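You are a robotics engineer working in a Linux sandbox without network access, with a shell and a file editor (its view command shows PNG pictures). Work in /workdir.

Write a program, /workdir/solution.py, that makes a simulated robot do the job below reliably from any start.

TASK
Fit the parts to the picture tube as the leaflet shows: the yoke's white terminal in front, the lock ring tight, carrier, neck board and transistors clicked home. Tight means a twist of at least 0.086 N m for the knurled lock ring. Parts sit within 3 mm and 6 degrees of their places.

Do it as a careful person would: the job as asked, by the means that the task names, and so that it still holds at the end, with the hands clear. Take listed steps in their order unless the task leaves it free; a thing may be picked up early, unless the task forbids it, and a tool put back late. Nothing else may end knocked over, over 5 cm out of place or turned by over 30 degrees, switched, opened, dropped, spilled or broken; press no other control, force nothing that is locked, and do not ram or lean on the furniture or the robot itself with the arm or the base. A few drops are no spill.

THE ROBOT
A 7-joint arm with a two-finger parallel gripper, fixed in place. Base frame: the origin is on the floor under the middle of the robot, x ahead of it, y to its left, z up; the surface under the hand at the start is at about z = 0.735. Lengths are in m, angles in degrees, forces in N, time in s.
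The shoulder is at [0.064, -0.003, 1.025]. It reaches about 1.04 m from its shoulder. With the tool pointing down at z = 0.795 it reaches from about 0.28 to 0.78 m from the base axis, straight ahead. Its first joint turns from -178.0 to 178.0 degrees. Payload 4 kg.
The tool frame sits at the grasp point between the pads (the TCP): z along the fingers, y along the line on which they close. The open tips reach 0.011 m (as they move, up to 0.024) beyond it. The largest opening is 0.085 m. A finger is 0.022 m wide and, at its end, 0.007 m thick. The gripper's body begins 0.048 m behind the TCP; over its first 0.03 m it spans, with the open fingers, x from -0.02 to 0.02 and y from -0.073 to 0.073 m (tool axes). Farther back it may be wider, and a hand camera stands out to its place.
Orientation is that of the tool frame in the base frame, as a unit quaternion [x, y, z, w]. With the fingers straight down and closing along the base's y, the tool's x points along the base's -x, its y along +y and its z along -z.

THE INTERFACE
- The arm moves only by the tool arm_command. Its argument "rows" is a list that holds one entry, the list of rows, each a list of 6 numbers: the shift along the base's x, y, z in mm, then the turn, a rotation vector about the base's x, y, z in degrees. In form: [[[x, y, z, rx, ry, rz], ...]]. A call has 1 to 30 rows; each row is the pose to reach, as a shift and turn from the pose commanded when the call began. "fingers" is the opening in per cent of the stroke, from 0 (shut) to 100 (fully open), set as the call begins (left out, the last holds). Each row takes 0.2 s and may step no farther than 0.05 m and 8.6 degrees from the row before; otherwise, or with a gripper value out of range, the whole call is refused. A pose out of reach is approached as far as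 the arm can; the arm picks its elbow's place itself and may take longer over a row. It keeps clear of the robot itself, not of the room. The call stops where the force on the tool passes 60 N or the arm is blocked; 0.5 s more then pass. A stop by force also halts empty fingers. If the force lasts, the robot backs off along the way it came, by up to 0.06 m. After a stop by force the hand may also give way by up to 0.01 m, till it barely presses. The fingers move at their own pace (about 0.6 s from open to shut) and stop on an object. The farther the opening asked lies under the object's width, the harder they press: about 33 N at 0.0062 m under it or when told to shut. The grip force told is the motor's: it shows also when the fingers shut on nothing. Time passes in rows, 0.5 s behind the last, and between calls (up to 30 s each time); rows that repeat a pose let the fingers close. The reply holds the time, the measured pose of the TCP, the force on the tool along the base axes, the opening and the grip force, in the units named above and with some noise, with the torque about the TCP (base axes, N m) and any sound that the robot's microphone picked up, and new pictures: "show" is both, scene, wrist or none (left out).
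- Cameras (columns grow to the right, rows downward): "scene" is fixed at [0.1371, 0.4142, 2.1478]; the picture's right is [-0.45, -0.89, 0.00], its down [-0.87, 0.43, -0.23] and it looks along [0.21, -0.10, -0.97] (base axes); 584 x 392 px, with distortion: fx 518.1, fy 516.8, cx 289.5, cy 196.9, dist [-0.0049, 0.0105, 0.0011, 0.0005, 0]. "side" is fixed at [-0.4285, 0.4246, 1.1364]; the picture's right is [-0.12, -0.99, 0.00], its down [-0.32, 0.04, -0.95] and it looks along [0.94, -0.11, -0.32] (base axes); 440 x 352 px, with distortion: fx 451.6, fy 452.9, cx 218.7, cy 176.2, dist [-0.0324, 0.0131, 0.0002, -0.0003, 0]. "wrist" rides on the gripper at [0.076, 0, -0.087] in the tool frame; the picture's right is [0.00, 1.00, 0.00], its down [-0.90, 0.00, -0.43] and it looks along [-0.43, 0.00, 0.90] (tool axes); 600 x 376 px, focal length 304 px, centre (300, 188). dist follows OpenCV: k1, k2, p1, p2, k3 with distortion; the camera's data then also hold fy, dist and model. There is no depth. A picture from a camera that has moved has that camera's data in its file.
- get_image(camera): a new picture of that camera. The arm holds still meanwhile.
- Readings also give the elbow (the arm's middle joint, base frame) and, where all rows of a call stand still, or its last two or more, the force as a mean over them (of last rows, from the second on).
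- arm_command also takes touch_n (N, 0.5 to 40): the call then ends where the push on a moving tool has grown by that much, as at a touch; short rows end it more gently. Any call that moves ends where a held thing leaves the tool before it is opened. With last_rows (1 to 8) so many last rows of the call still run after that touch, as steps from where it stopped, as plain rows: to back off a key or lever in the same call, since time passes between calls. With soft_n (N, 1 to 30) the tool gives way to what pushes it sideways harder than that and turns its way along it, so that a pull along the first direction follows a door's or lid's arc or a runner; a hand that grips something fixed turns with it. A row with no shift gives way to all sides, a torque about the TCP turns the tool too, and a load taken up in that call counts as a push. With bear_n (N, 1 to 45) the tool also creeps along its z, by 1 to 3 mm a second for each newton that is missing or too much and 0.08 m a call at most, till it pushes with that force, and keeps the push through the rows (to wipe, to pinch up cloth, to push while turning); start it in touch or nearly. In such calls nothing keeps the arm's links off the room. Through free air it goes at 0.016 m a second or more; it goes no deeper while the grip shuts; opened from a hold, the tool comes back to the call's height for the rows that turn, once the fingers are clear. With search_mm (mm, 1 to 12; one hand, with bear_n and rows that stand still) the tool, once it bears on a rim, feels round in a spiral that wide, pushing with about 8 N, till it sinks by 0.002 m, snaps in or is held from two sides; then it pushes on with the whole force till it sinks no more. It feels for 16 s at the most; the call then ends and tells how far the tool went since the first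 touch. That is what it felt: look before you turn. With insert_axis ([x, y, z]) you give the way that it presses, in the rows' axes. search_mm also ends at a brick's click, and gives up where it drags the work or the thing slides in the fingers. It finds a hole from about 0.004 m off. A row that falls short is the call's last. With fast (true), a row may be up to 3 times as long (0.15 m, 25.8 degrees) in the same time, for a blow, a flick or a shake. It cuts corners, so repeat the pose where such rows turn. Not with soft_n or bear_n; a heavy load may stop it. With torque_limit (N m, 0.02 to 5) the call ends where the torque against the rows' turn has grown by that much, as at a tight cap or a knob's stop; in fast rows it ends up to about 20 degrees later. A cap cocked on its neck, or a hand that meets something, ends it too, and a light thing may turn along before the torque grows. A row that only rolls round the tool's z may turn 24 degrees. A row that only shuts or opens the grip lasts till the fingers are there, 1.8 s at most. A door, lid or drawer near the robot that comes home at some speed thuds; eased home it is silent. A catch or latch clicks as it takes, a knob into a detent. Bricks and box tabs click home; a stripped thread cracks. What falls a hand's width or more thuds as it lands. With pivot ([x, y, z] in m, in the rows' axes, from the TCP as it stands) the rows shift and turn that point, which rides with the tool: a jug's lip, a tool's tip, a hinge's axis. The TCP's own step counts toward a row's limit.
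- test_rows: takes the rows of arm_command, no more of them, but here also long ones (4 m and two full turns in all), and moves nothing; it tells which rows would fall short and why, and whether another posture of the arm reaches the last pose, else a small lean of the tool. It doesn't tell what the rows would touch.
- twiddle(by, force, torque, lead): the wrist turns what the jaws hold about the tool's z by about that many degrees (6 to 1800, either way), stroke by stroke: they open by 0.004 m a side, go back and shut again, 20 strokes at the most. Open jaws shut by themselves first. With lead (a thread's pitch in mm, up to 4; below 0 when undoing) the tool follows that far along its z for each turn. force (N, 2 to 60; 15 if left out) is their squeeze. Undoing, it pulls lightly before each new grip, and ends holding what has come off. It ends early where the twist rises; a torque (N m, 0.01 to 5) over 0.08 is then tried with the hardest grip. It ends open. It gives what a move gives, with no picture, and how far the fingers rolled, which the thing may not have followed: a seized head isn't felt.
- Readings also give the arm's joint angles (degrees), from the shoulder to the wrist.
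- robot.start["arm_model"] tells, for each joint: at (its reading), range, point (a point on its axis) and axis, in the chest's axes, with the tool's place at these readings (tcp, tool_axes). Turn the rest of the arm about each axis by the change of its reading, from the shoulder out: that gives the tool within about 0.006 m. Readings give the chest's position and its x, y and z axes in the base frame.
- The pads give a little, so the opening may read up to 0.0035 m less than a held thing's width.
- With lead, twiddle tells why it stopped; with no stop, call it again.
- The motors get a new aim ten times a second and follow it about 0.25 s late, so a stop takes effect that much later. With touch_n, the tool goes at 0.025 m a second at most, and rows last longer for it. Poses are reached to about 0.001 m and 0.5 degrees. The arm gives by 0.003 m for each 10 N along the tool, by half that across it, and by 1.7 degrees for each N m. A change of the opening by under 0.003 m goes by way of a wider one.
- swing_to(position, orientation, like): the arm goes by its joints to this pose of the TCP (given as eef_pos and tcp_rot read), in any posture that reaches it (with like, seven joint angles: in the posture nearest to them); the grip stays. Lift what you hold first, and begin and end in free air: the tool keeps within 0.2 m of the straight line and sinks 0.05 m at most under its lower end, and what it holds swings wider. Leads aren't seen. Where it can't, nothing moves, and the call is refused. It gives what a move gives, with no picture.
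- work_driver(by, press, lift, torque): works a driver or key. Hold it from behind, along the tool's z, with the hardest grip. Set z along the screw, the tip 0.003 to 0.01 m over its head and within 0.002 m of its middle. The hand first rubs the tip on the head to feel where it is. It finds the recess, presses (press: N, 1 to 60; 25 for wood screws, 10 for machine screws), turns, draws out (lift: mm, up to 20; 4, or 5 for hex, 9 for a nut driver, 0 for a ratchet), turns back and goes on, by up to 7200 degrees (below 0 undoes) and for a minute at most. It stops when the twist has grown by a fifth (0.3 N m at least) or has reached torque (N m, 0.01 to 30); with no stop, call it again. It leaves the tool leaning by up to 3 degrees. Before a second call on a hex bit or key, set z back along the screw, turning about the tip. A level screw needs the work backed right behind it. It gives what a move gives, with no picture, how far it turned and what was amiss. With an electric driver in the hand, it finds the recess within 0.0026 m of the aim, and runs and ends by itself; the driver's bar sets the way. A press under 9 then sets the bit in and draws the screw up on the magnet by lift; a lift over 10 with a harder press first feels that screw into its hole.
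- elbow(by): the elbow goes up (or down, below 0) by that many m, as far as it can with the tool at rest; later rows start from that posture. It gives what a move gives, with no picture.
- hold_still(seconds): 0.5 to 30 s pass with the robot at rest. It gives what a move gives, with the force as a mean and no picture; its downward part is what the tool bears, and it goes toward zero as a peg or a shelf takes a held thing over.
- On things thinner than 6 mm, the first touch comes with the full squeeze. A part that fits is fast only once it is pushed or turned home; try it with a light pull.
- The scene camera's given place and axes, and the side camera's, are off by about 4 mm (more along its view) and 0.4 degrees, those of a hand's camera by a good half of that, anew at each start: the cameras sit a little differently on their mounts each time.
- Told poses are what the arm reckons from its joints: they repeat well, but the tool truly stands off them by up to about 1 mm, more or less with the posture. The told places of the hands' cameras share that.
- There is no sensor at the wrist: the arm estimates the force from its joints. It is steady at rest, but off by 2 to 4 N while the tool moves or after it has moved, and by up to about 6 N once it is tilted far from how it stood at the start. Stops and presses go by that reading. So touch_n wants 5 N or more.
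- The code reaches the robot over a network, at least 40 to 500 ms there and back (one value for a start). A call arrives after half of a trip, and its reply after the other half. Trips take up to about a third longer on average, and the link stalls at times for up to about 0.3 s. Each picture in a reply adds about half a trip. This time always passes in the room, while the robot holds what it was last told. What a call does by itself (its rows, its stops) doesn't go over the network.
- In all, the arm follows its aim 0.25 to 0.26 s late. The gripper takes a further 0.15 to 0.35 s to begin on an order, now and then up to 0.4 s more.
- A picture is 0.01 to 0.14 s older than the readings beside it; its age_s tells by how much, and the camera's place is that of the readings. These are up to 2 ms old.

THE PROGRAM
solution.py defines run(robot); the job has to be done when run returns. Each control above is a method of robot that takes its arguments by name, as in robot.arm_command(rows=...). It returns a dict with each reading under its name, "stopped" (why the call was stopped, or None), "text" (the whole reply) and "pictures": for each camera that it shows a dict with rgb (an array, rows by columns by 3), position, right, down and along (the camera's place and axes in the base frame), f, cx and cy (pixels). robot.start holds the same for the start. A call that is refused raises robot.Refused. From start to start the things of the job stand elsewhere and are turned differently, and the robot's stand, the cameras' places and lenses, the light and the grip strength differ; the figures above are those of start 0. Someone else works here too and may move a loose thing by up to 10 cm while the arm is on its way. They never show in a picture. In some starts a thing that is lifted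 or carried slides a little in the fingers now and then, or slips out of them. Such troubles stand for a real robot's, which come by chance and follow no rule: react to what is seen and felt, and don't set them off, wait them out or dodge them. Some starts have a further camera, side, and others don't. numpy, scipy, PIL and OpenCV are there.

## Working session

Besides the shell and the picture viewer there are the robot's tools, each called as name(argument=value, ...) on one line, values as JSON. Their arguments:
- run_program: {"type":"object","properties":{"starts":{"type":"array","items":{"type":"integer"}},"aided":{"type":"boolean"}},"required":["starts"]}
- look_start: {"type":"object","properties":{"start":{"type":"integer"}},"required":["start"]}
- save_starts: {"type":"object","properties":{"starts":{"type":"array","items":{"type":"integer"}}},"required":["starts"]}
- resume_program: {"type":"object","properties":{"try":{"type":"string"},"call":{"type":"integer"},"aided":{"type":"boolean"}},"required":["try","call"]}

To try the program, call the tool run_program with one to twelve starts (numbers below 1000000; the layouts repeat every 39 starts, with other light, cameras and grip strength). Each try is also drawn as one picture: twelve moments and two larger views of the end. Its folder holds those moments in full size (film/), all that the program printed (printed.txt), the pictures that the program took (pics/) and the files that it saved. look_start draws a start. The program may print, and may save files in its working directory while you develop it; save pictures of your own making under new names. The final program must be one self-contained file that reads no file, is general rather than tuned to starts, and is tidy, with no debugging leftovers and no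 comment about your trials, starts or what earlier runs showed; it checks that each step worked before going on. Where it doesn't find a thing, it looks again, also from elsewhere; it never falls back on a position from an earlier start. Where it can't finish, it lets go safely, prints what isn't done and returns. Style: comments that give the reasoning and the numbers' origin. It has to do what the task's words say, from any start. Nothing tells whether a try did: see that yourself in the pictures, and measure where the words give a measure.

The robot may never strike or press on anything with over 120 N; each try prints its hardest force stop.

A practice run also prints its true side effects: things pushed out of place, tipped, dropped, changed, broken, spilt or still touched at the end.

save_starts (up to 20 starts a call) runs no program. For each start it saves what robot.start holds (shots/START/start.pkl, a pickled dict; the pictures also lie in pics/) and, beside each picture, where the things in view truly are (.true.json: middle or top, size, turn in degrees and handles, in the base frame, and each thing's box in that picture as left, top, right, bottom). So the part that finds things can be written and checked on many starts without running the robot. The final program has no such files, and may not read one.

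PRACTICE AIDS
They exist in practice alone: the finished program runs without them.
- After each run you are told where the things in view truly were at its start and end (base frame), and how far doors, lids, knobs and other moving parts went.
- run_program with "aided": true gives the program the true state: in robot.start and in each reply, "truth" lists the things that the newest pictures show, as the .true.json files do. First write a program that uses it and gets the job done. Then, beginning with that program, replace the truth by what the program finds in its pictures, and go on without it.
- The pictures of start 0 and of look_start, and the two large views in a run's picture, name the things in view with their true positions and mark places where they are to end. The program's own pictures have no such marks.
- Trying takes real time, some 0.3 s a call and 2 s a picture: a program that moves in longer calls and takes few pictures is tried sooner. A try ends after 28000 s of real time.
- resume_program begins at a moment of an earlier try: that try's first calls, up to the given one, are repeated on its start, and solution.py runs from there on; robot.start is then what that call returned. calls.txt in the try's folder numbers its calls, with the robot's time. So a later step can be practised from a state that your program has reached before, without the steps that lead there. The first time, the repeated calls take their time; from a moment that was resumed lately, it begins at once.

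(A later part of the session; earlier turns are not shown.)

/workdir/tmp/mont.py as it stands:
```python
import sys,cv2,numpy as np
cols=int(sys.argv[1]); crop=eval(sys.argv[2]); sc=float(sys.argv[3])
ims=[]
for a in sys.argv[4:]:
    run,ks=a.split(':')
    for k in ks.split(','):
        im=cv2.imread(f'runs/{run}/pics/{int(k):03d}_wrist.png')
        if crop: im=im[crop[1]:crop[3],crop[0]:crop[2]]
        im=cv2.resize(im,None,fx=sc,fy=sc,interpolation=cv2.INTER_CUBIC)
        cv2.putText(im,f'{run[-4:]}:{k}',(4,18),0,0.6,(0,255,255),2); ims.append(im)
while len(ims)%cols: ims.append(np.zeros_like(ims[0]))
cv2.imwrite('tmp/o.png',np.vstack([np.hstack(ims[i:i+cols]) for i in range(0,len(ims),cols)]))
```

View /workdir/tmp/a1013.png

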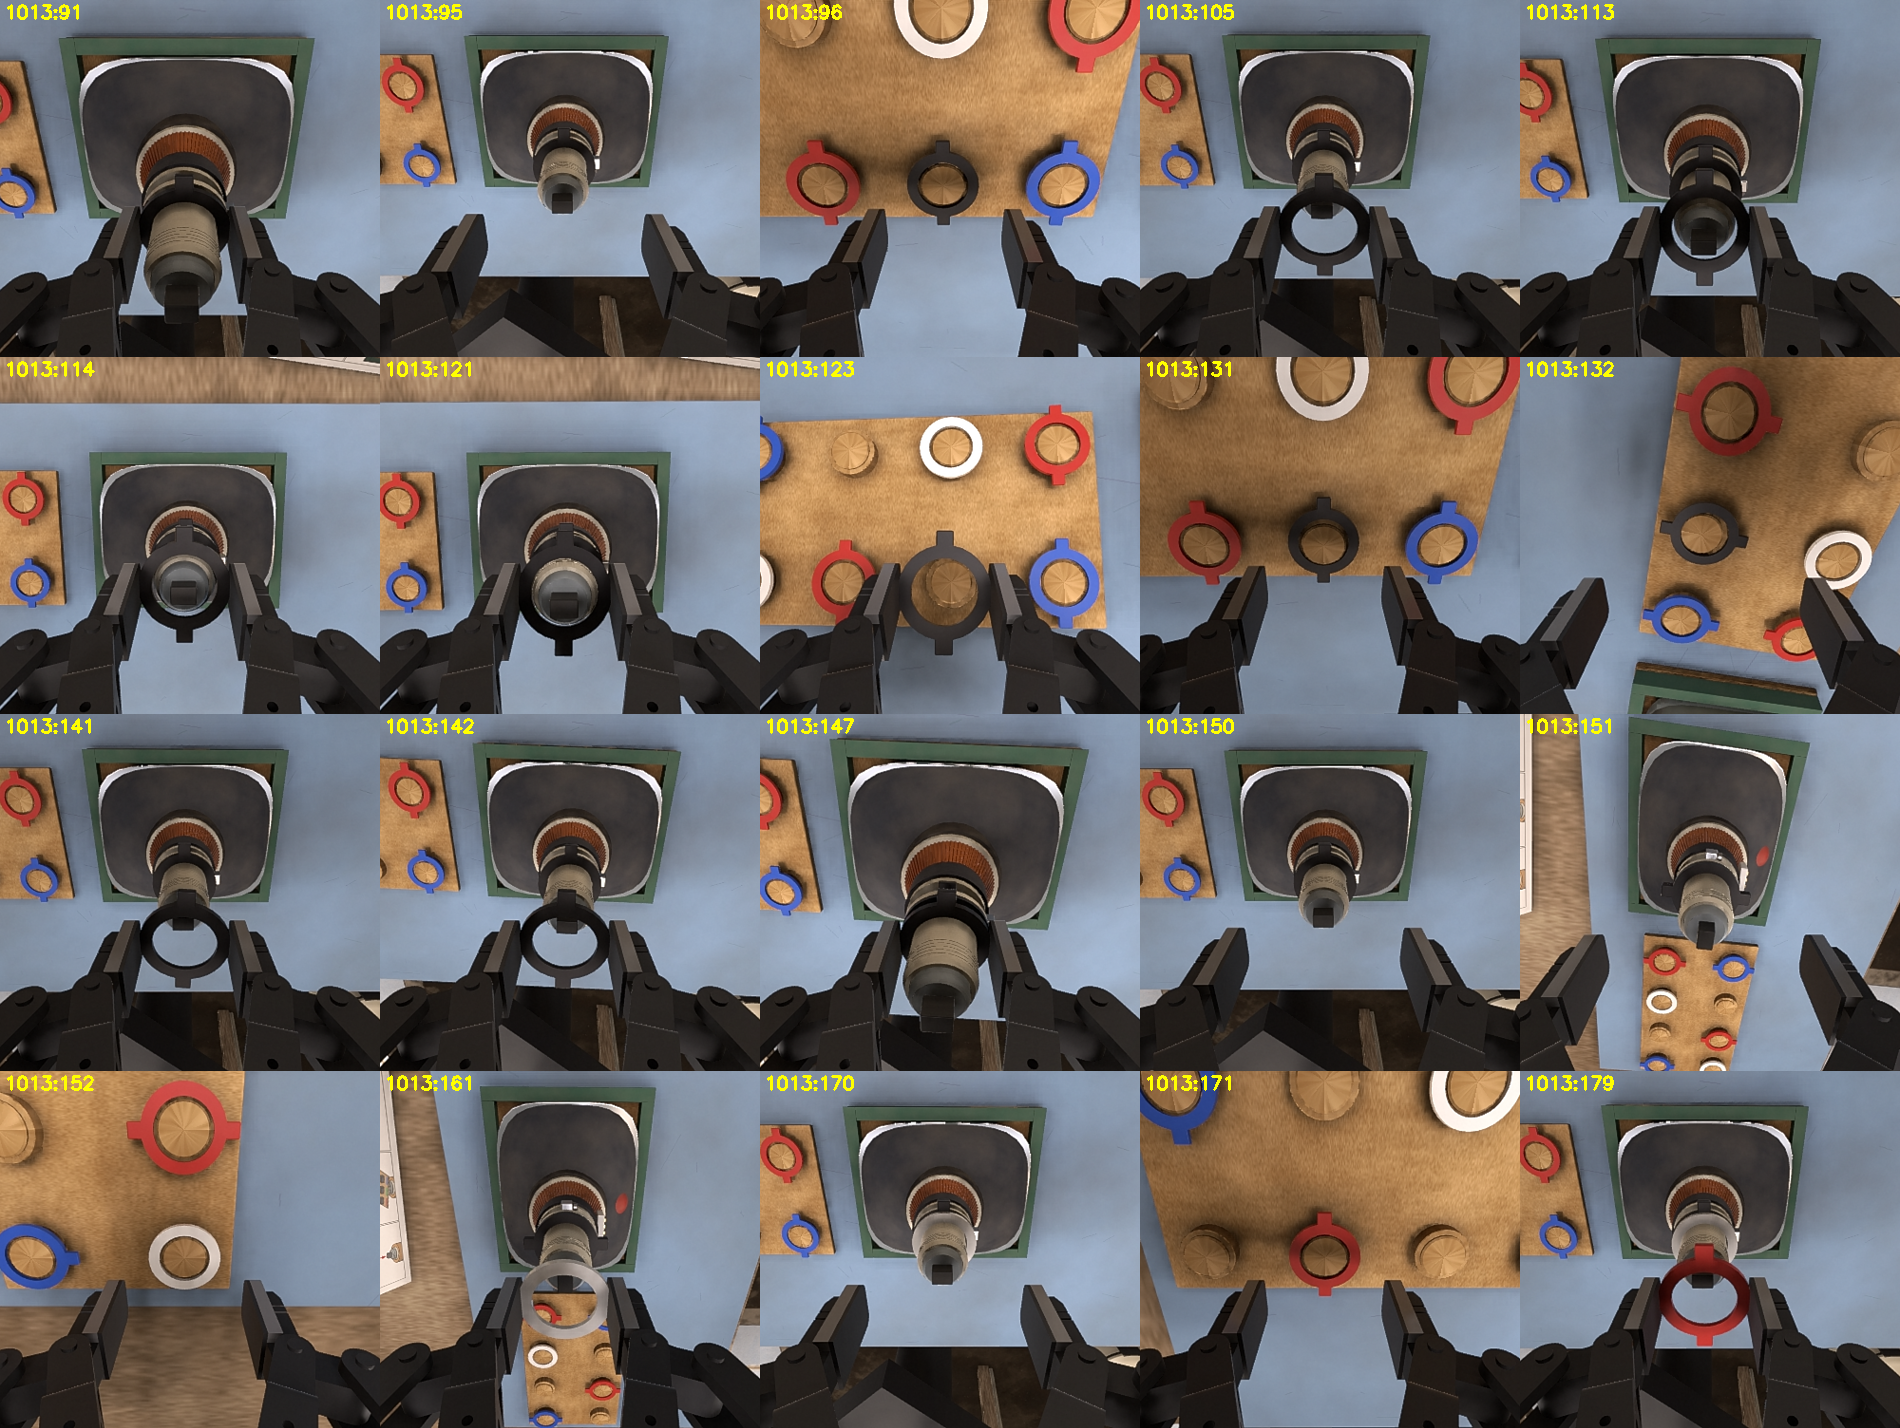

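View /workdir/tmp/a1015.png

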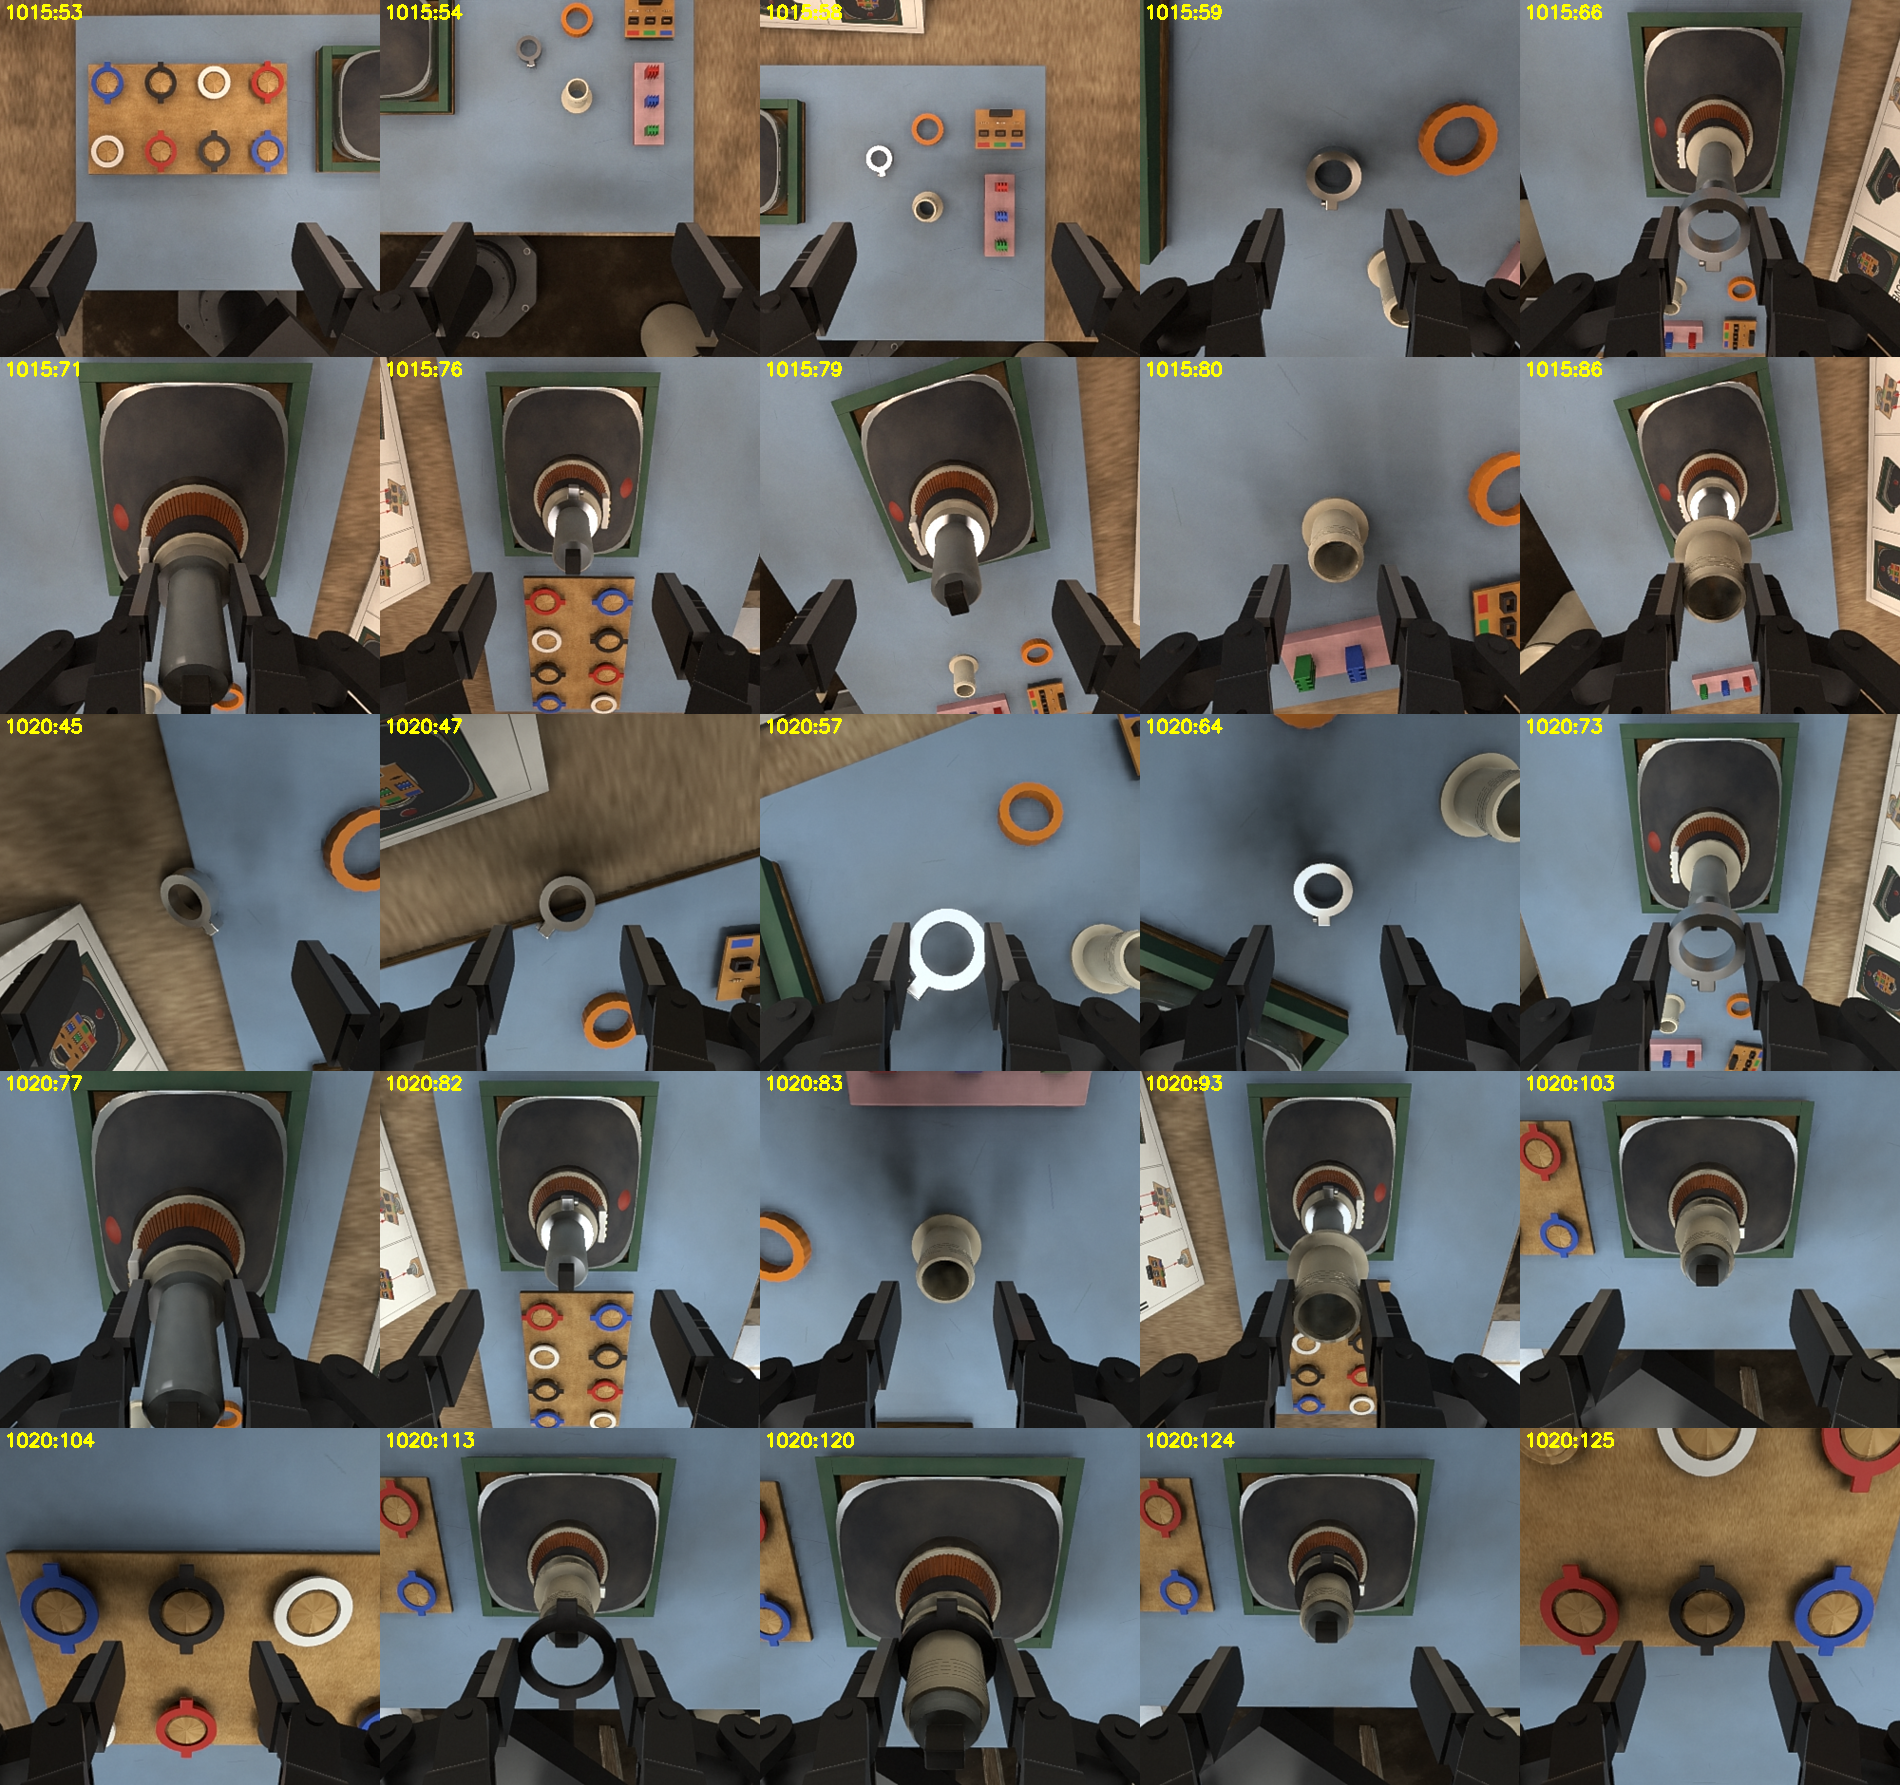

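View /workdir/tmp/a1021.png

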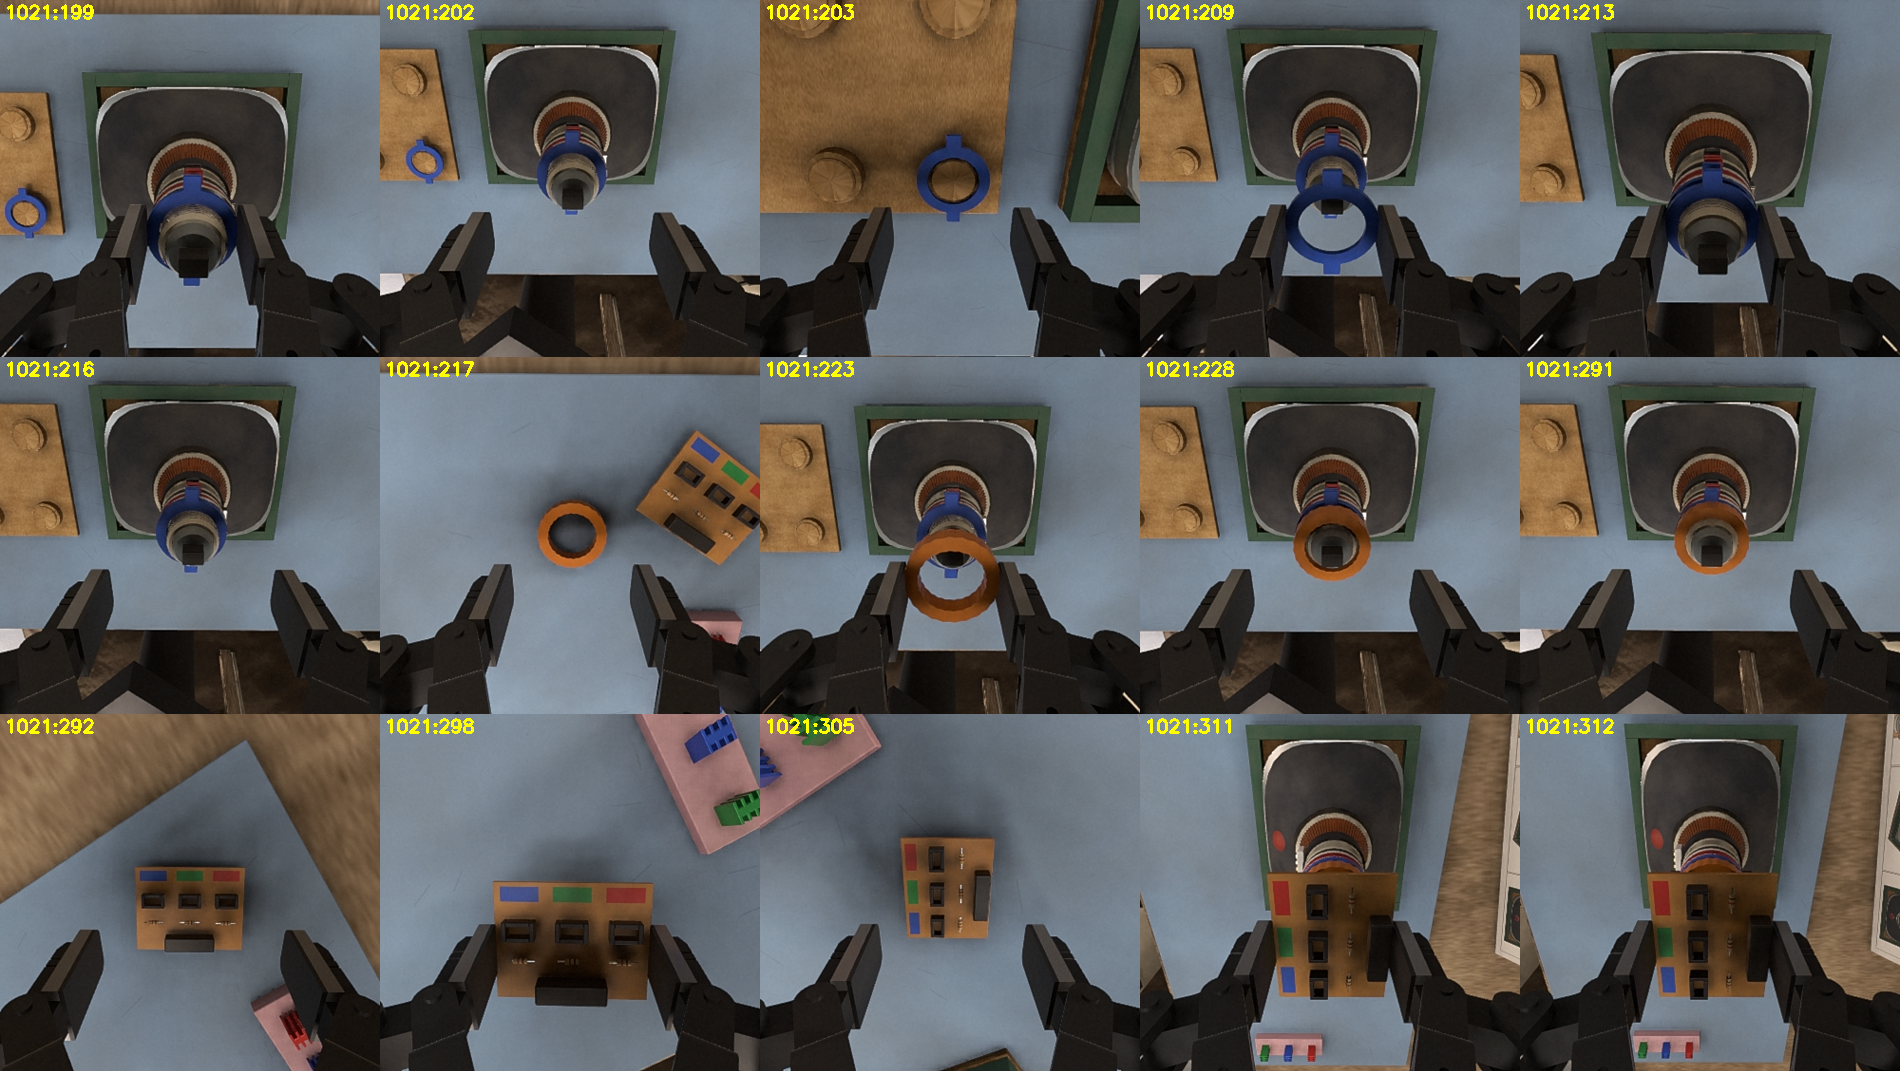

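```bash
cd /workdir && ./py tmp/mont.py 3 None 1 058_start1015:13,17,40,44,58,59; cat src/30_vision.py
```

```text
# ------------------------------------------------------------------------------------------ vision

LIKELY = 0.22  # the least merit taken for a part; one in plain view gets 0.5 to 0.85, a blurred one less
FAINT = 4.0  # the slope, in levels a pixel, at which an edge stands out from the grain of a picture

# Hue as log(red / green) and log(blue / green) with grey at 0, then the range of log brightness.  All are
# taken relative to the mat in the same camera, which cancels the light's and the camera's cast.
COLOURS = {"mat": (-0.14, 0.15, -1.2, 0.3), "cradle": (-0.25, -0.15, -1.8, -0.2), "glass": (0, 0, -1.6, 0),
           "black": (0.04, -0.02, -3, -0.7), "white": (0, 0, -0.9, 1), "cream": (0.02, -0.07, -1.4, 1),
           "metal": (0, 0, -1.5, 1), "copper": (0.43, -0.33, -2, -0.6), "board": (0.3, -0.47, -1.6, 0),
           "orange": (0.45, -0.6, -1.8, 0.1), "red": (0.95, -0.04, -2.2, 0.1), "green": (-0.66, -0.52, -2.4, 0.1),
           "blue": (-0.26, 0.65, -2.2, 0.1), "plug": (0.04, 0, -2.2, -0.3)}


def fingertip(opening):
    """How far the fingertips reach beyond the TCP: their linkage's arc, from 24 shut to 11 wide open."""
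    return np.interp(opening, [0, 12, 28, 42, 52, 66, 85], [24.1, 24.3, 23.9, 22.6, 20.6, 17.7, 11.3])


def lookup(image, pixels):
    """The image's values at any array of pixels, interpolated; 0 outside."""
    flat = np.asarray(pixels, np.float32).reshape(-1, 2)
    padded = np.resize(flat, (len(flat) // 512 + 1, 512, 2))
    values = cv2.remap(image, padded, None, cv2.INTER_LINEAR).reshape(-1, *image.shape[2:])
    return values[:len(flat)].reshape(*np.shape(pixels)[:-1], *image.shape[2:])


class Lens:
    """What is learnt about the wrist camera: how it sits off its told place, and its colour cast."""

    def __init__(self):
        self.offset = np.eye(4)
        self.mat_colour = None


class View:
    """One picture of the wrist camera."""

    def __init__(self, picture, tool, opening, lens):
        self.rgb, self.focal = picture["rgb"], picture["f"]
        self.centre = np.array([picture["cx"], picture["cy"]]) - 0.5  # pixel middles lie at half numbers
        axes = np.stack([picture["right"], picture["down"], picture["along"]], 1)
        self.told = pose(np.array(picture["position"]) * 1000, Rotation.from_matrix(axes).as_rotvec(degrees=True))
        self.tool, self.opening, self.lens = tool, opening, lens
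        self.maps = {}

    @property
    def camera(self):
        return self.told @ self.lens.offset

    def pixels(self, points):
        camera = self.camera
        local = (points - camera[:3, 3]) @ camera[:3, :3]
        return local[..., :2] / np.maximum(local[..., 2:], 1) * self.focal + self.centre

    def on_level(self, pixels, height):
        """Where the rays through these pixels meet a level plane."""
        camera = self.camera
        rays = np.insert((pixels - self.centre) / self.focal, 2, 1, axis=-1) @ camera[:3, :3].T
        return camera[:3, 3] + rays * (height - camera[2, 3]) / np.minimum(rays[..., 2:], -1e-3)

    def eye(self, place):
        return moved(inv(place), self.camera[:3, 3])

    @cached_property
    def smooth(self):
        # The root evens out the contrast of edges in light and in shade.
        return cv2.GaussianBlur(16 * np.sqrt(self.rgb.astype(np.float32) + 4), (0, 0), 0.7)

    @cached_property
    def tones(self):
        """Each pixel's hue and brightness, in the measure of COLOURS."""
        logs = np.log((cv2.GaussianBlur(self.rgb, (0, 0), 0.7) + 10.0) / (self.lens.mat_colour + 10))
        return np.dstack([logs[..., ::2] - logs[..., 1:2] + COLOURS["mat"][:2], logs.mean(2)])

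    @cached_property
    def fingers(self):
        """A mask of the fingers, their links and the picture's margin; the sizes are the gripper's, plus about 1."""
        mask = np.ones(self.rgb.shape[:2], np.uint8)
        mask[3:-3, 3:-3] = 0
        half, tip = self.opening / 2, fingertip(self.opening)
        for side in (1, -1):
            pad = grid([-11.5, 11.5], [half - 1, half + 8], [tip + 1, tip - 38])
            back = grid([-11.5, 11.5], [half + 8, half + 15], [tip - 22, tip - 38])
            joint, palm = grid([-14, 14], [half - 1, half + 20], [tip - 36]), grid([-20, 20], [8, 73], [-48])
            for corners in (np.concatenate([pad, back]), np.concatenate([joint, palm])):
                pixels = self.pixels(moved(self.tool, corners * [1, side, 1]))
                cv2.fillConvexPoly(mask, cv2.convexHull(np.round(pixels).astype(np.int32)), 1)
        return 1 - mask.astype(np.float32)

    @cached_property
    def slopes(self):
        """At each pixel the cosine and sine of twice the slope's direction, faded where there is no clear edge."""
        dx, dy = (cv2.Sobel(self.smooth, -1, *order) / 8 for order in ((1, 0), (0, 1)))
        xx, yy, xy = (cv2.GaussianBlur((a * b).sum(2), (0, 0), 0.6) for a, b in ((dx, dx), (dy, dy), (dx, dy)))
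        return np.dstack([xx - yy, 2 * xy]) / (xx + yy + FAINT ** 2)[..., None]

    def grain(self, pixels, normals, blur):
        """From 1 where a clear edge runs across the normal to -1 where one runs along it."""
        if blur not in self.maps:
            self.maps[blur] = cv2.GaussianBlur(self.slopes, (0, 0), blur + 0.01)
        x, y = normals.T
        return (lookup(self.maps[blur], pixels) * np.stack([x * x - y * y, 2 * x * y], 1)).sum(-1)

    def likeness(self, colour):
        """A map of how well each pixel suits a colour (0 to 1); shade and gloss change its strength, not its hue."""
        if colour not in self.maps:
            *hue, darkest, brightest = COLOURS[colour]
            hue, chroma, light = np.array(hue), self.tones[..., :2], self.tones[..., 2]
            strength = np.clip(chroma @ hue / (hue @ hue + 1e-6), 0.6, 1.5)
            leeway = 0.15 if colour == "metal" else 0.1 + 0.1 * norm(hue)  # metal mirrors the mat or the wood
            off = norm(chroma - strength[..., None] * hue, axis=2) / leeway
            beyond = np.maximum(np.maximum(darkest - light, light - brightest), 0) / 0.2
            suits = np.exp(-(off ** 2 + beyond ** 2) / 2).astype(np.float32)
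            if colour != "mat":  # the mat is half way to blue and to grey: what suits it better counts less
                suits *= np.minimum(suits / (self.likeness("mat") + 1e-3), 1) ** 2
            self.maps[colour] = suits
        return self.maps[colour]

    def shows(self, points, others=()):
        """Which points are in the picture and hidden neither by the hand nor by other (shape, place) pairs."""
        pixels = self.pixels(points)
        inside = ((pixels > 3) & (pixels < np.array(self.rgb.shape[1::-1]) - 4)).all(-1)
        local = moved(inv(self.tool), points)
        # The camera looks in between the pads, so they never hide what lies between them.
        between = (np.abs(local[:, 1]) < self.opening / 2 + 0.5) & (local[:, 2] > -15) & (local[:, 0] > -35)
        seen = inside & (between | (lookup(self.fingers, pixels) > 0.5))
        for shape, place in others:
            eye = self.eye(place)
            rays = moved(inv(place), points) - eye
            seen &= shape.cast(eye, unit(rays))[0] > norm(rays, axis=1) - 0.3
        return seen

    def outline(self, shape, place, others=()):
        """The shape's visible edge points (in its own frame), their weights and the edges' normals in the picture."""
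        points, directions, weights = shape.outline(self.eye(place))
        seen = self.shows(moved(place, points), others)
        points, directions = points[seen], directions[seen]
        run = self.pixels(moved(place, points + directions)) - self.pixels(moved(place, points - directions))
        # Points crowd where an edge is seen end-on or several line up.  So each is weighed by the length that it
        # stands for, and a patch of the picture as wide as their spacing holds a weight of 1.5 at most.
        scale = self.focal / norm(self.eye(place) - shape.middle)
        weights = weights[seen] * np.minimum(norm(run, axis=1) / (2 * scale), 1)
        cells = np.round(self.pixels(moved(place, points)) / (scale * shape.spacing))
        patch = np.unique(cells @ [1, 1e4], return_inverse=True)[1]
        return points, weights / np.maximum(np.bincount(patch, weights)[patch] / 1.5, 1), unit(run)[:, ::-1] * [1, -1]

    def nearest_edges(self, pixels, normals, reach):
        """How far along each normal the nearest clear edge lies, and how clear it is (0 to 1)."""
        offsets = steps(reach + 1, 0.5)
        line = pixels[:, None] + offsets[:, None] * normals[:, None]
        along = normals[:, None, ::-1] * [1, -1]
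        profile = sum(lookup(self.smooth, line + k * along) for k in (-1, 0, 1)) / 3
        slope, offsets = norm(profile[:, 2:] - profile[:, :-2], axis=2), offsets[2:-2]
        before, here, after = slope[:, :-2], slope[:, 1:-1], slope[:, 2:]
        clear = here ** 2 / (here ** 2 + FAINT ** 2) * ((here >= before) & (here > after))
        best = np.arange(len(pixels)), (clear * here ** 0.25 * np.exp(-(offsets / reach) ** 2)).argmax(1)
        top = 0.25 * (before - after)[best] / np.minimum((before - 2 * here + after)[best], -1e-6)
        return offsets[best[1]] + np.clip(top, -0.25, 0.25), clear[best]


def solve(misses, spread, start):
    """Robust least squares: misses(x) gives (pixel misses, weights, scale); x is drawn to 0 within its spread."""
    x = start.copy()
    nudges = np.eye(len(x)) * 0.01
    for _ in range(3):
        miss, weight, scale = misses(x)
        slopes = np.stack([(misses(x + nudge)[0] - miss) / 0.01 for nudge in nudges], 1)
        # Neighbouring edge points err together, so each counts as if it were good to about 1 px.
        weighted = slopes.T * (weight / (1 + (miss / scale) ** 2) ** 2)
        x -= np.linalg.solve(weighted @ slopes + np.diag(spread ** -2.0), weighted @ miss + x / spread ** 2)
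    return x


def fit(views, shape, start, spread, others=(), reaches=(3, 2, 1.5, 1.5), loose_lens=False):
    """The place near start at which the shape's edges fall on the views' edges.

    spread tells how far it may shift (x, y, z) and turn (x, y, z) in its own frame.  With loose_lens the
    camera's offset is fitted too, within 4 mm and 0.5 degrees: twice what its told place is off by.
    """
    lens, first = views[0].lens, views[0].lens.offset
    spread = np.array([*spread, *([4, 4, 4, 0.5, 0.5, 0.5] if loose_lens else [])], float)
    pivot, x = pose(shape.middle), np.zeros(len(spread))

    def place_at(x):
        if loose_lens:
            lens.offset = first @ pose(x[6:9], x[9:])
        return start @ pivot @ pose(x[:3], x[3:6]) @ inv(pivot)

    for reach in reaches:
        place, matches, weights = place_at(x), [], []
        for view in views:
            points, weight, normals = view.outline(shape, place, others)
            pixels = view.pixels(moved(place, points))
            off, clear = view.nearest_edges(pixels, normals, reach)
            matches.append((view, points, pixels + off[:, None] * normals, normals))
            weights.append(weight * clear)

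        def misses(x):
            place = place_at(x)
            miss = [((view.pixels(moved(place, points)) - target) * normals).sum(1)
                    for view, points, target, normals in matches]
            return np.concatenate(miss), np.concatenate(weights), 0.6 * reach

        x = solve(misses, spread, x)
    return place_at(x)


def support(views, shape, place, others=()):
    """The weight of the shape's edge points that meet an edge in the views, and the weight of all that show."""
    met = shown = 0
    for view in views:
        points, weights, normals = view.outline(shape, place, others)
        pixels = view.pixels(moved(place, points))
        off, clear = view.nearest_edges(pixels, normals, 1.5)
        met += weights @ (np.exp(-(off / 0.9) ** 2) * np.sqrt(clear * np.maximum(view.grain(pixels, normals, 0), 0)))
        shown += weights.sum()
    return met, shown


def tint(view, shape, place, shifts, others=()):
    """How well the picture suits each of the shape's colours (0 to 1), for each shift of its place."""
    points, colours = shape.patches(view.eye(place))
    points = moved(place, points)
    seen = view.shows(points, others)
    names, counts = np.unique(colours[seen], return_counts=True)
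    shares = [lookup(view.likeness(name), view.pixels(points[seen & (colours == name)][:40] + shifts[:, None])).mean(1)
              for name in names]
    # Every colour has to be there, but one that covers little is blurred into its neighbours and counts less.
    return np.exp(np.average(np.log(np.add(shares, 0.01)), 0, counts ** 0.6)) if shares else np.zeros(len(shifts))


def merit(views, shape, place, others=()):
    """How sure it is (0 to 1) that the shape is at this place: it needs both its edges and its colours."""
    met, shown = support(views, shape, place, others)
    colour = np.mean([tint(view, shape, place, np.zeros((1, 3)), others)[0] for view in views])
    # The 10 keeps a sliver that shows beside a finger from passing for the whole part.
    return met / (shown + 10) * min(0.1 + 1.5 * colour, 1)


def scan(views, shape, seeds, shifts, step, others=()):
    """Tries every seed pose at every shift (a grid with this step); gives each seed's best place, best first."""
    def scores(view, seed):
        points, weights, normals = view.outline(shape, seed, others)
        if len(points) < 12:
            return np.zeros(len(shifts))
        some = slice(None, None, len(points) // 200 + 1)
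        blur = round(0.4 * step * view.focal / norm(view.eye(seed) - shape.middle))
        edges = view.grain(view.pixels(moved(seed, points[some]) + shifts[:, None]), normals[some], blur)
        return edges @ weights[some] / (weights[some].sum() + 10) + 0.3 * tint(view, shape, seed, shifts, others)

    totals = [(sum(scores(view, seed) for view in views), seed) for seed in seeds]
    totals.sort(key=lambda entry: -entry[0].max())
    return [pose(shifts[total.argmax()]) @ seed for total, seed in totals if total.any()]


def best_fit(views, shape, starts, spread, others=()):
    """Fits from each start; gives the best place and its merit."""
    places = [fit(views, shape, start, spread, others) for start in starts]
    return max(((place, merit(views, shape, place, others)) for place in places), key=itemgetter(1), default=(None, 0))


def calibrate(views, tube):
    """Finds the camera's offset and gives the tube's place, from views of it between which the hand has turned.

    Each view alone has the tube displaced by that offset, which turns with the hand while the tube stays.
    """
    shifts = grid(steps(18, 1.5), steps(18, 1.5), [0])
    seen = [fit([view], TUBE, scan([view], TUBE, [tube], shifts, 1.5)[0], [3, 3, 5, 0.01, 0.01, 1], (), (5, 4, 3, 2))
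            for view in views]
    terms = np.vstack([np.hstack([np.eye(3, 2), -view.told[:3, :3]]) for view in views])
    x, y, *offset = np.linalg.lstsq(terms, np.concatenate([place[:3, 3] for place in seen]), rcond=None)[0]
    views[0].lens.offset = pose(offset)
    start = pose((x, y, 0), (0, 0, yaw_of(tube)))
    return fit(views, TUBE, start, [3, 3, 0.01, 0.01, 0.01, 2], (), (4, 3, 2, 2, 1.5, 1.5), True)


def mark_of(view, shape, place, others):
    """The outline of what stands out from the shape's round body."""
    outline = view.outline(shape, place, others)
    return [values[shape.body.gap(outline[0]) > 0.3] for values in outline]


def best_turn(views, part, place, half, others):
    """Turns a marked part about its axis, by half at most, to where the views best bear out its mark.

    Gives that place, and its lead over any clearly different turn (a mark in plain view leads by 4 or more).
    """
    shape, sectors, fine = part.shape, steps(half, 12), np.arange(-6, 6)
    angles, evidence = sectors[:, None] + fine, np.zeros((len(sectors), len(fine)))
    turns = np.array([spin(angle)[:3, :3].T for angle in fine])
    for view, (k, sector) in product(views, enumerate(sectors)):
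        turned = place @ spin(sector)
        points, weights, normals = mark_of(view, shape, turned, others)
        faces = shape.patches(view.eye(turned))[0]
        faces = faces[(shape.body.gap(faces) > 0.3) & view.shows(moved(turned, faces), others)]
        if len(points):
            pixels = view.pixels(moved(turned, points @ turns))
            # An edge that a turn only slides along itself could as well be a rim of something else.
            telling = 0.3 + np.abs((unit(pixels[-1] - pixels[0]) * normals).sum(1))
            likeness = view.likeness(shape.solids[-1].colour)
            colour = lookup(likeness, view.pixels(moved(turned, faces @ turns))).mean(1) if len(faces) else 1
            evidence[k] += view.grain(pixels, normals, 0.7) @ (weights * telling) * np.minimum(0.2 + 1.3 * colour, 1)
    evidence -= np.minimum(np.abs(angles) / 6, 2)  # where little shows, the turn that was expected wins
    best = angles.flat[evidence.argmax()]
    return place @ spin(best), evidence.max() - evidence[np.abs(wrap(angles - best, part.period)) > 12].max()


def sightings(view, part, colours, possible):
    """The possible spots of the part's size where edges in all of these colours come thickest, best first."""
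    shape, (rows, columns) = part.shape, view.fingers.shape
    pixels = grid(range(rows), range(columns))[:, ::-1].reshape(rows, columns, 2)
    spots = view.on_level(pixels, part.level + shape.middle[2])
    edges = norm(view.slopes, axis=2) * view.fingers * possible(spots)
    size = 0.3 * shape.size * view.focal / (view.camera[2, 3] - part.level)
    shares = [cv2.GaussianBlur(view.likeness(colour) * edges, (0, 0), size) for colour in colours]
    density = np.prod(shares, 0) ** (1 / len(shares))
    peaks = (density == cv2.dilate(density, np.ones((int(4 * size),) * 2))) & (density > 0.005)
    return spots[peaks][np.argsort(-density[peaks])]


def attitudes(part, tilt):
    """The ways that the part can lie at this tilt, near enough for a search to take over; a list for each face down."""
    tipped, turns = pose(turn=(tilt, 0, 0)), part.period if part.angular else 1
    if tilt in (0, 180):
        return [[spin(yaw) @ tipped for yaw in wrap(np.arange(0, turns, 15), turns)]]
    ways = range(0, 360, 15 if part.angular or tilt > 45 else 30)
    return [[spin(way) @ tipped @ spin(side) for way in ways] for side in range(0, turns, 90)]


def home_in(views, shape, places, others):
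    """Rocks the places about each axis and slides them along the line of sight, by ever less, keeping the best."""
    for angle in (12, 8, 5):
        seeds = []
        for place in places:
            middle = moved(place, shape.middle)
            changes = [pose(unit(middle - views[-1].camera[:3, 3]) * depth) for depth in (-angle / 2, 0, angle / 2)]
            changes += [pose(turn=angle * axis) for axis in (*np.eye(3), *-np.eye(3))]
            seeds += [pose(middle) @ change @ pose(-middle) @ place for change in changes]
        step = angle / 8
        places = scan(views, shape, seeds, grid(steps(3, 1), steps(3, 1), [0]) * step, step, others)[:3]
    return places


def outside(shape, place, spots):
    """How far the spots are outside the outline of an oblong thing, seen from above."""
    return (np.abs(moved(inv(place), spots)) - shape.high)[..., :2].max(-1)


def as_laid_out(part, place):
    return tilt_of(place) < 1 and abs(place[2, 3] - part.level) < 2


def locate(views, part, guess, reach, tilts, grounds, others):
    """Looks for a loose part within reach of a guess, on any of these levels; gives its place and the merit of that.

    The last view is searched and all are fitted.  One view leaves height and tilt unsure, so a place other
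    than upright on the part's own level has to earn its keep: its merit is docked.
    """
    view, shape, step = views[-1], part.shape, max(1.5, reach / 10)
    shifts, pixel = grid(steps(reach, step), steps(reach, step), [0]), view.pixels(moved(guess, shape.middle))
    near = norm(view.eye(guess)) < FAR

    def starts(ways, levels, count):
        seeds = []
        for way, level in product(ways, levels):
            attitude = spin(yaw_of(guess)) @ way
            middle = moved(attitude, shape.middle)
            seeds.append(pose(view.on_level(pixel, level + middle[2] - shape.foot(attitude)) - middle) @ attitude)
        rough = scan(views, shape, seeds, shifts, step, others)[:count]
        return scan(views, shape, rough, shifts / 5, step / 5, others) if reach > 15 else rough

    def consider(places, spread, docked):
        place, score = best_fit(views, shape, places, spread, others)
        if score > LIKELY and part.marked:
            turned, _ = best_turn(views, part, place, part.period / 2, others)
            place, score = best_fit(views, shape, [turned], spread, others)
        sunk = grounds[0] - shape.foot(place) if score else 0  # one view can have it 4 too deep
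        return place, score - docked - 0.03 * max(sunk - 4, 0)

    def upright(level):
        docked = 0.04 / len(views) * (level != part.level)
        return consider(starts(*attitudes(part, 0), [level], 2), part.spread(3, 0.3, 0.01, 5), docked)

    options = [upright(part.level)]
    place, score = options[0]
    if score > 0.6 or not tilts:
        return place, score
    options += [upright(level) for level in grounds if part.stands and level != part.level]
    fallen = [starts(ways, grounds if near else [MAT], 3) for tilt in tilts for ways in attitudes(part, tilt)]
    for places in [[guess] + [place] * (place is not None), *fallen]:
        if near:
            places = places[:1] + home_in(views, shape, places, others)
        options.append(consider(places, part.spread(4, 5, 8, 8), 0.1 / len(views)))
    place, score = max(options, key=itemgetter(1))
    if score > LIKELY and tilt_of(place) > 45:  # what has fallen over touches the ground, which is known better
        lift = min((level - shape.foot(place) for level in (*grounds, FOAM)), key=abs)
        place = raised(place, lift * (abs(lift) < 2.5))
    return place, score


def share_out(finds, parts, enough):
    """Each part takes the best (merit, shape, place) of its shape whose spot no better find has claimed."""
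    places, spots = {}, []
    for score, shape, place in sorted(finds, key=lambda find: -find[0]):
        spot = moved(place, shape.middle)
        takers = [part for part in parts if part.shape is shape and part not in places]
        if takers and score > enough and all(norm((spot - other)[:2]) > 22 for other in spots):
            places[takers[0]] = place
            spots.append(spot)
    return places, spots


def find_mat(picture):
    """The mat's rough place from the overhead camera, and how clearly it stands out.

    The mat is the one large oblong that is bluer than the wood round it.
    """
    cell = 5
    span = steps(1000, cell)
    axes = np.stack([picture["right"], picture["down"], picture["along"]])
    local = (grid(span + 400, span, [MAT]) - np.array(picture["position"]) * 1000) @ axes.T
    fx, fy, distortion = picture["f"], picture.get("fy", picture["f"]), np.array(picture.get("dist", [0] * 5), float)
    matrix = np.array([[fx, 0, picture["cx"]], [0, fy, picture["cy"]], [0, 0, 1]])
    pixels = cv2.projectPoints(local, np.zeros(3), np.zeros(3), matrix, distortion)[0]
    rgb = lookup(picture["rgb"].astype(np.float32), pixels.reshape(len(span), len(span), 2)) + 20
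    blue = np.clip(np.log(rgb[..., 2] / rgb[..., 0]), -0.25, 0.25)
    sizes = [np.round(2 * MAT_SHAPE.high[1::-1] / cell).astype(int) + 12 * k for k in (-1, 0, 1)]
    best = (-np.inf,)
    for yaw in range(-90, 90, 2):
        level = cv2.warpAffine(blue, cv2.getRotationMatrix2D((len(span) // 2,) * 2, -yaw, 1), blue.shape)
        sums = np.diff([cv2.boxFilter(level, -1, tuple(size), normalize=False) for size in sizes], axis=0)
        inside, outside = sums / np.diff(np.prod(sizes, 1))[:, None, None]  # two bands along the mat's edge
        i, j = np.unravel_index((inside - outside).argmax(), blue.shape)
        best = max(best, (inside[i, j] - outside[i, j], yaw, span[i], span[j]))
    contrast, yaw, x, y = best
    place = pose((400, 0, 0), (0, 0, yaw)) @ pose((x, y, 0))
    return place @ spin(180 * (place[:2, 3] @ place[:2, 1] < 0)), contrast


def find_leaflet(views, mat):
    """The middle of the leaflet's foot: the line behind the mat, 420 long, at which bare bench turns to white paper."""
    def contrast(foot, half):
        spots = moved(foot, grid(steps(half, 10), [-4, 4], [0]))
        white = np.max([lookup(view.likeness("white"), view.pixels(spots)) for view in views], 0)
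        return white[1::2].sum() - white[::2].sum()

    lines = (mat @ pose((0, across, BENCH), (0, 0, yaw)) for across, yaw in product(range(210, 300, 2), steps(12, 1)))
    line = max(lines, key=lambda foot: contrast(foot, 400))
    return max((line @ pose((along, 0, 0)) for along in steps(250, 10)), key=lambda foot: contrast(foot, 210))
```

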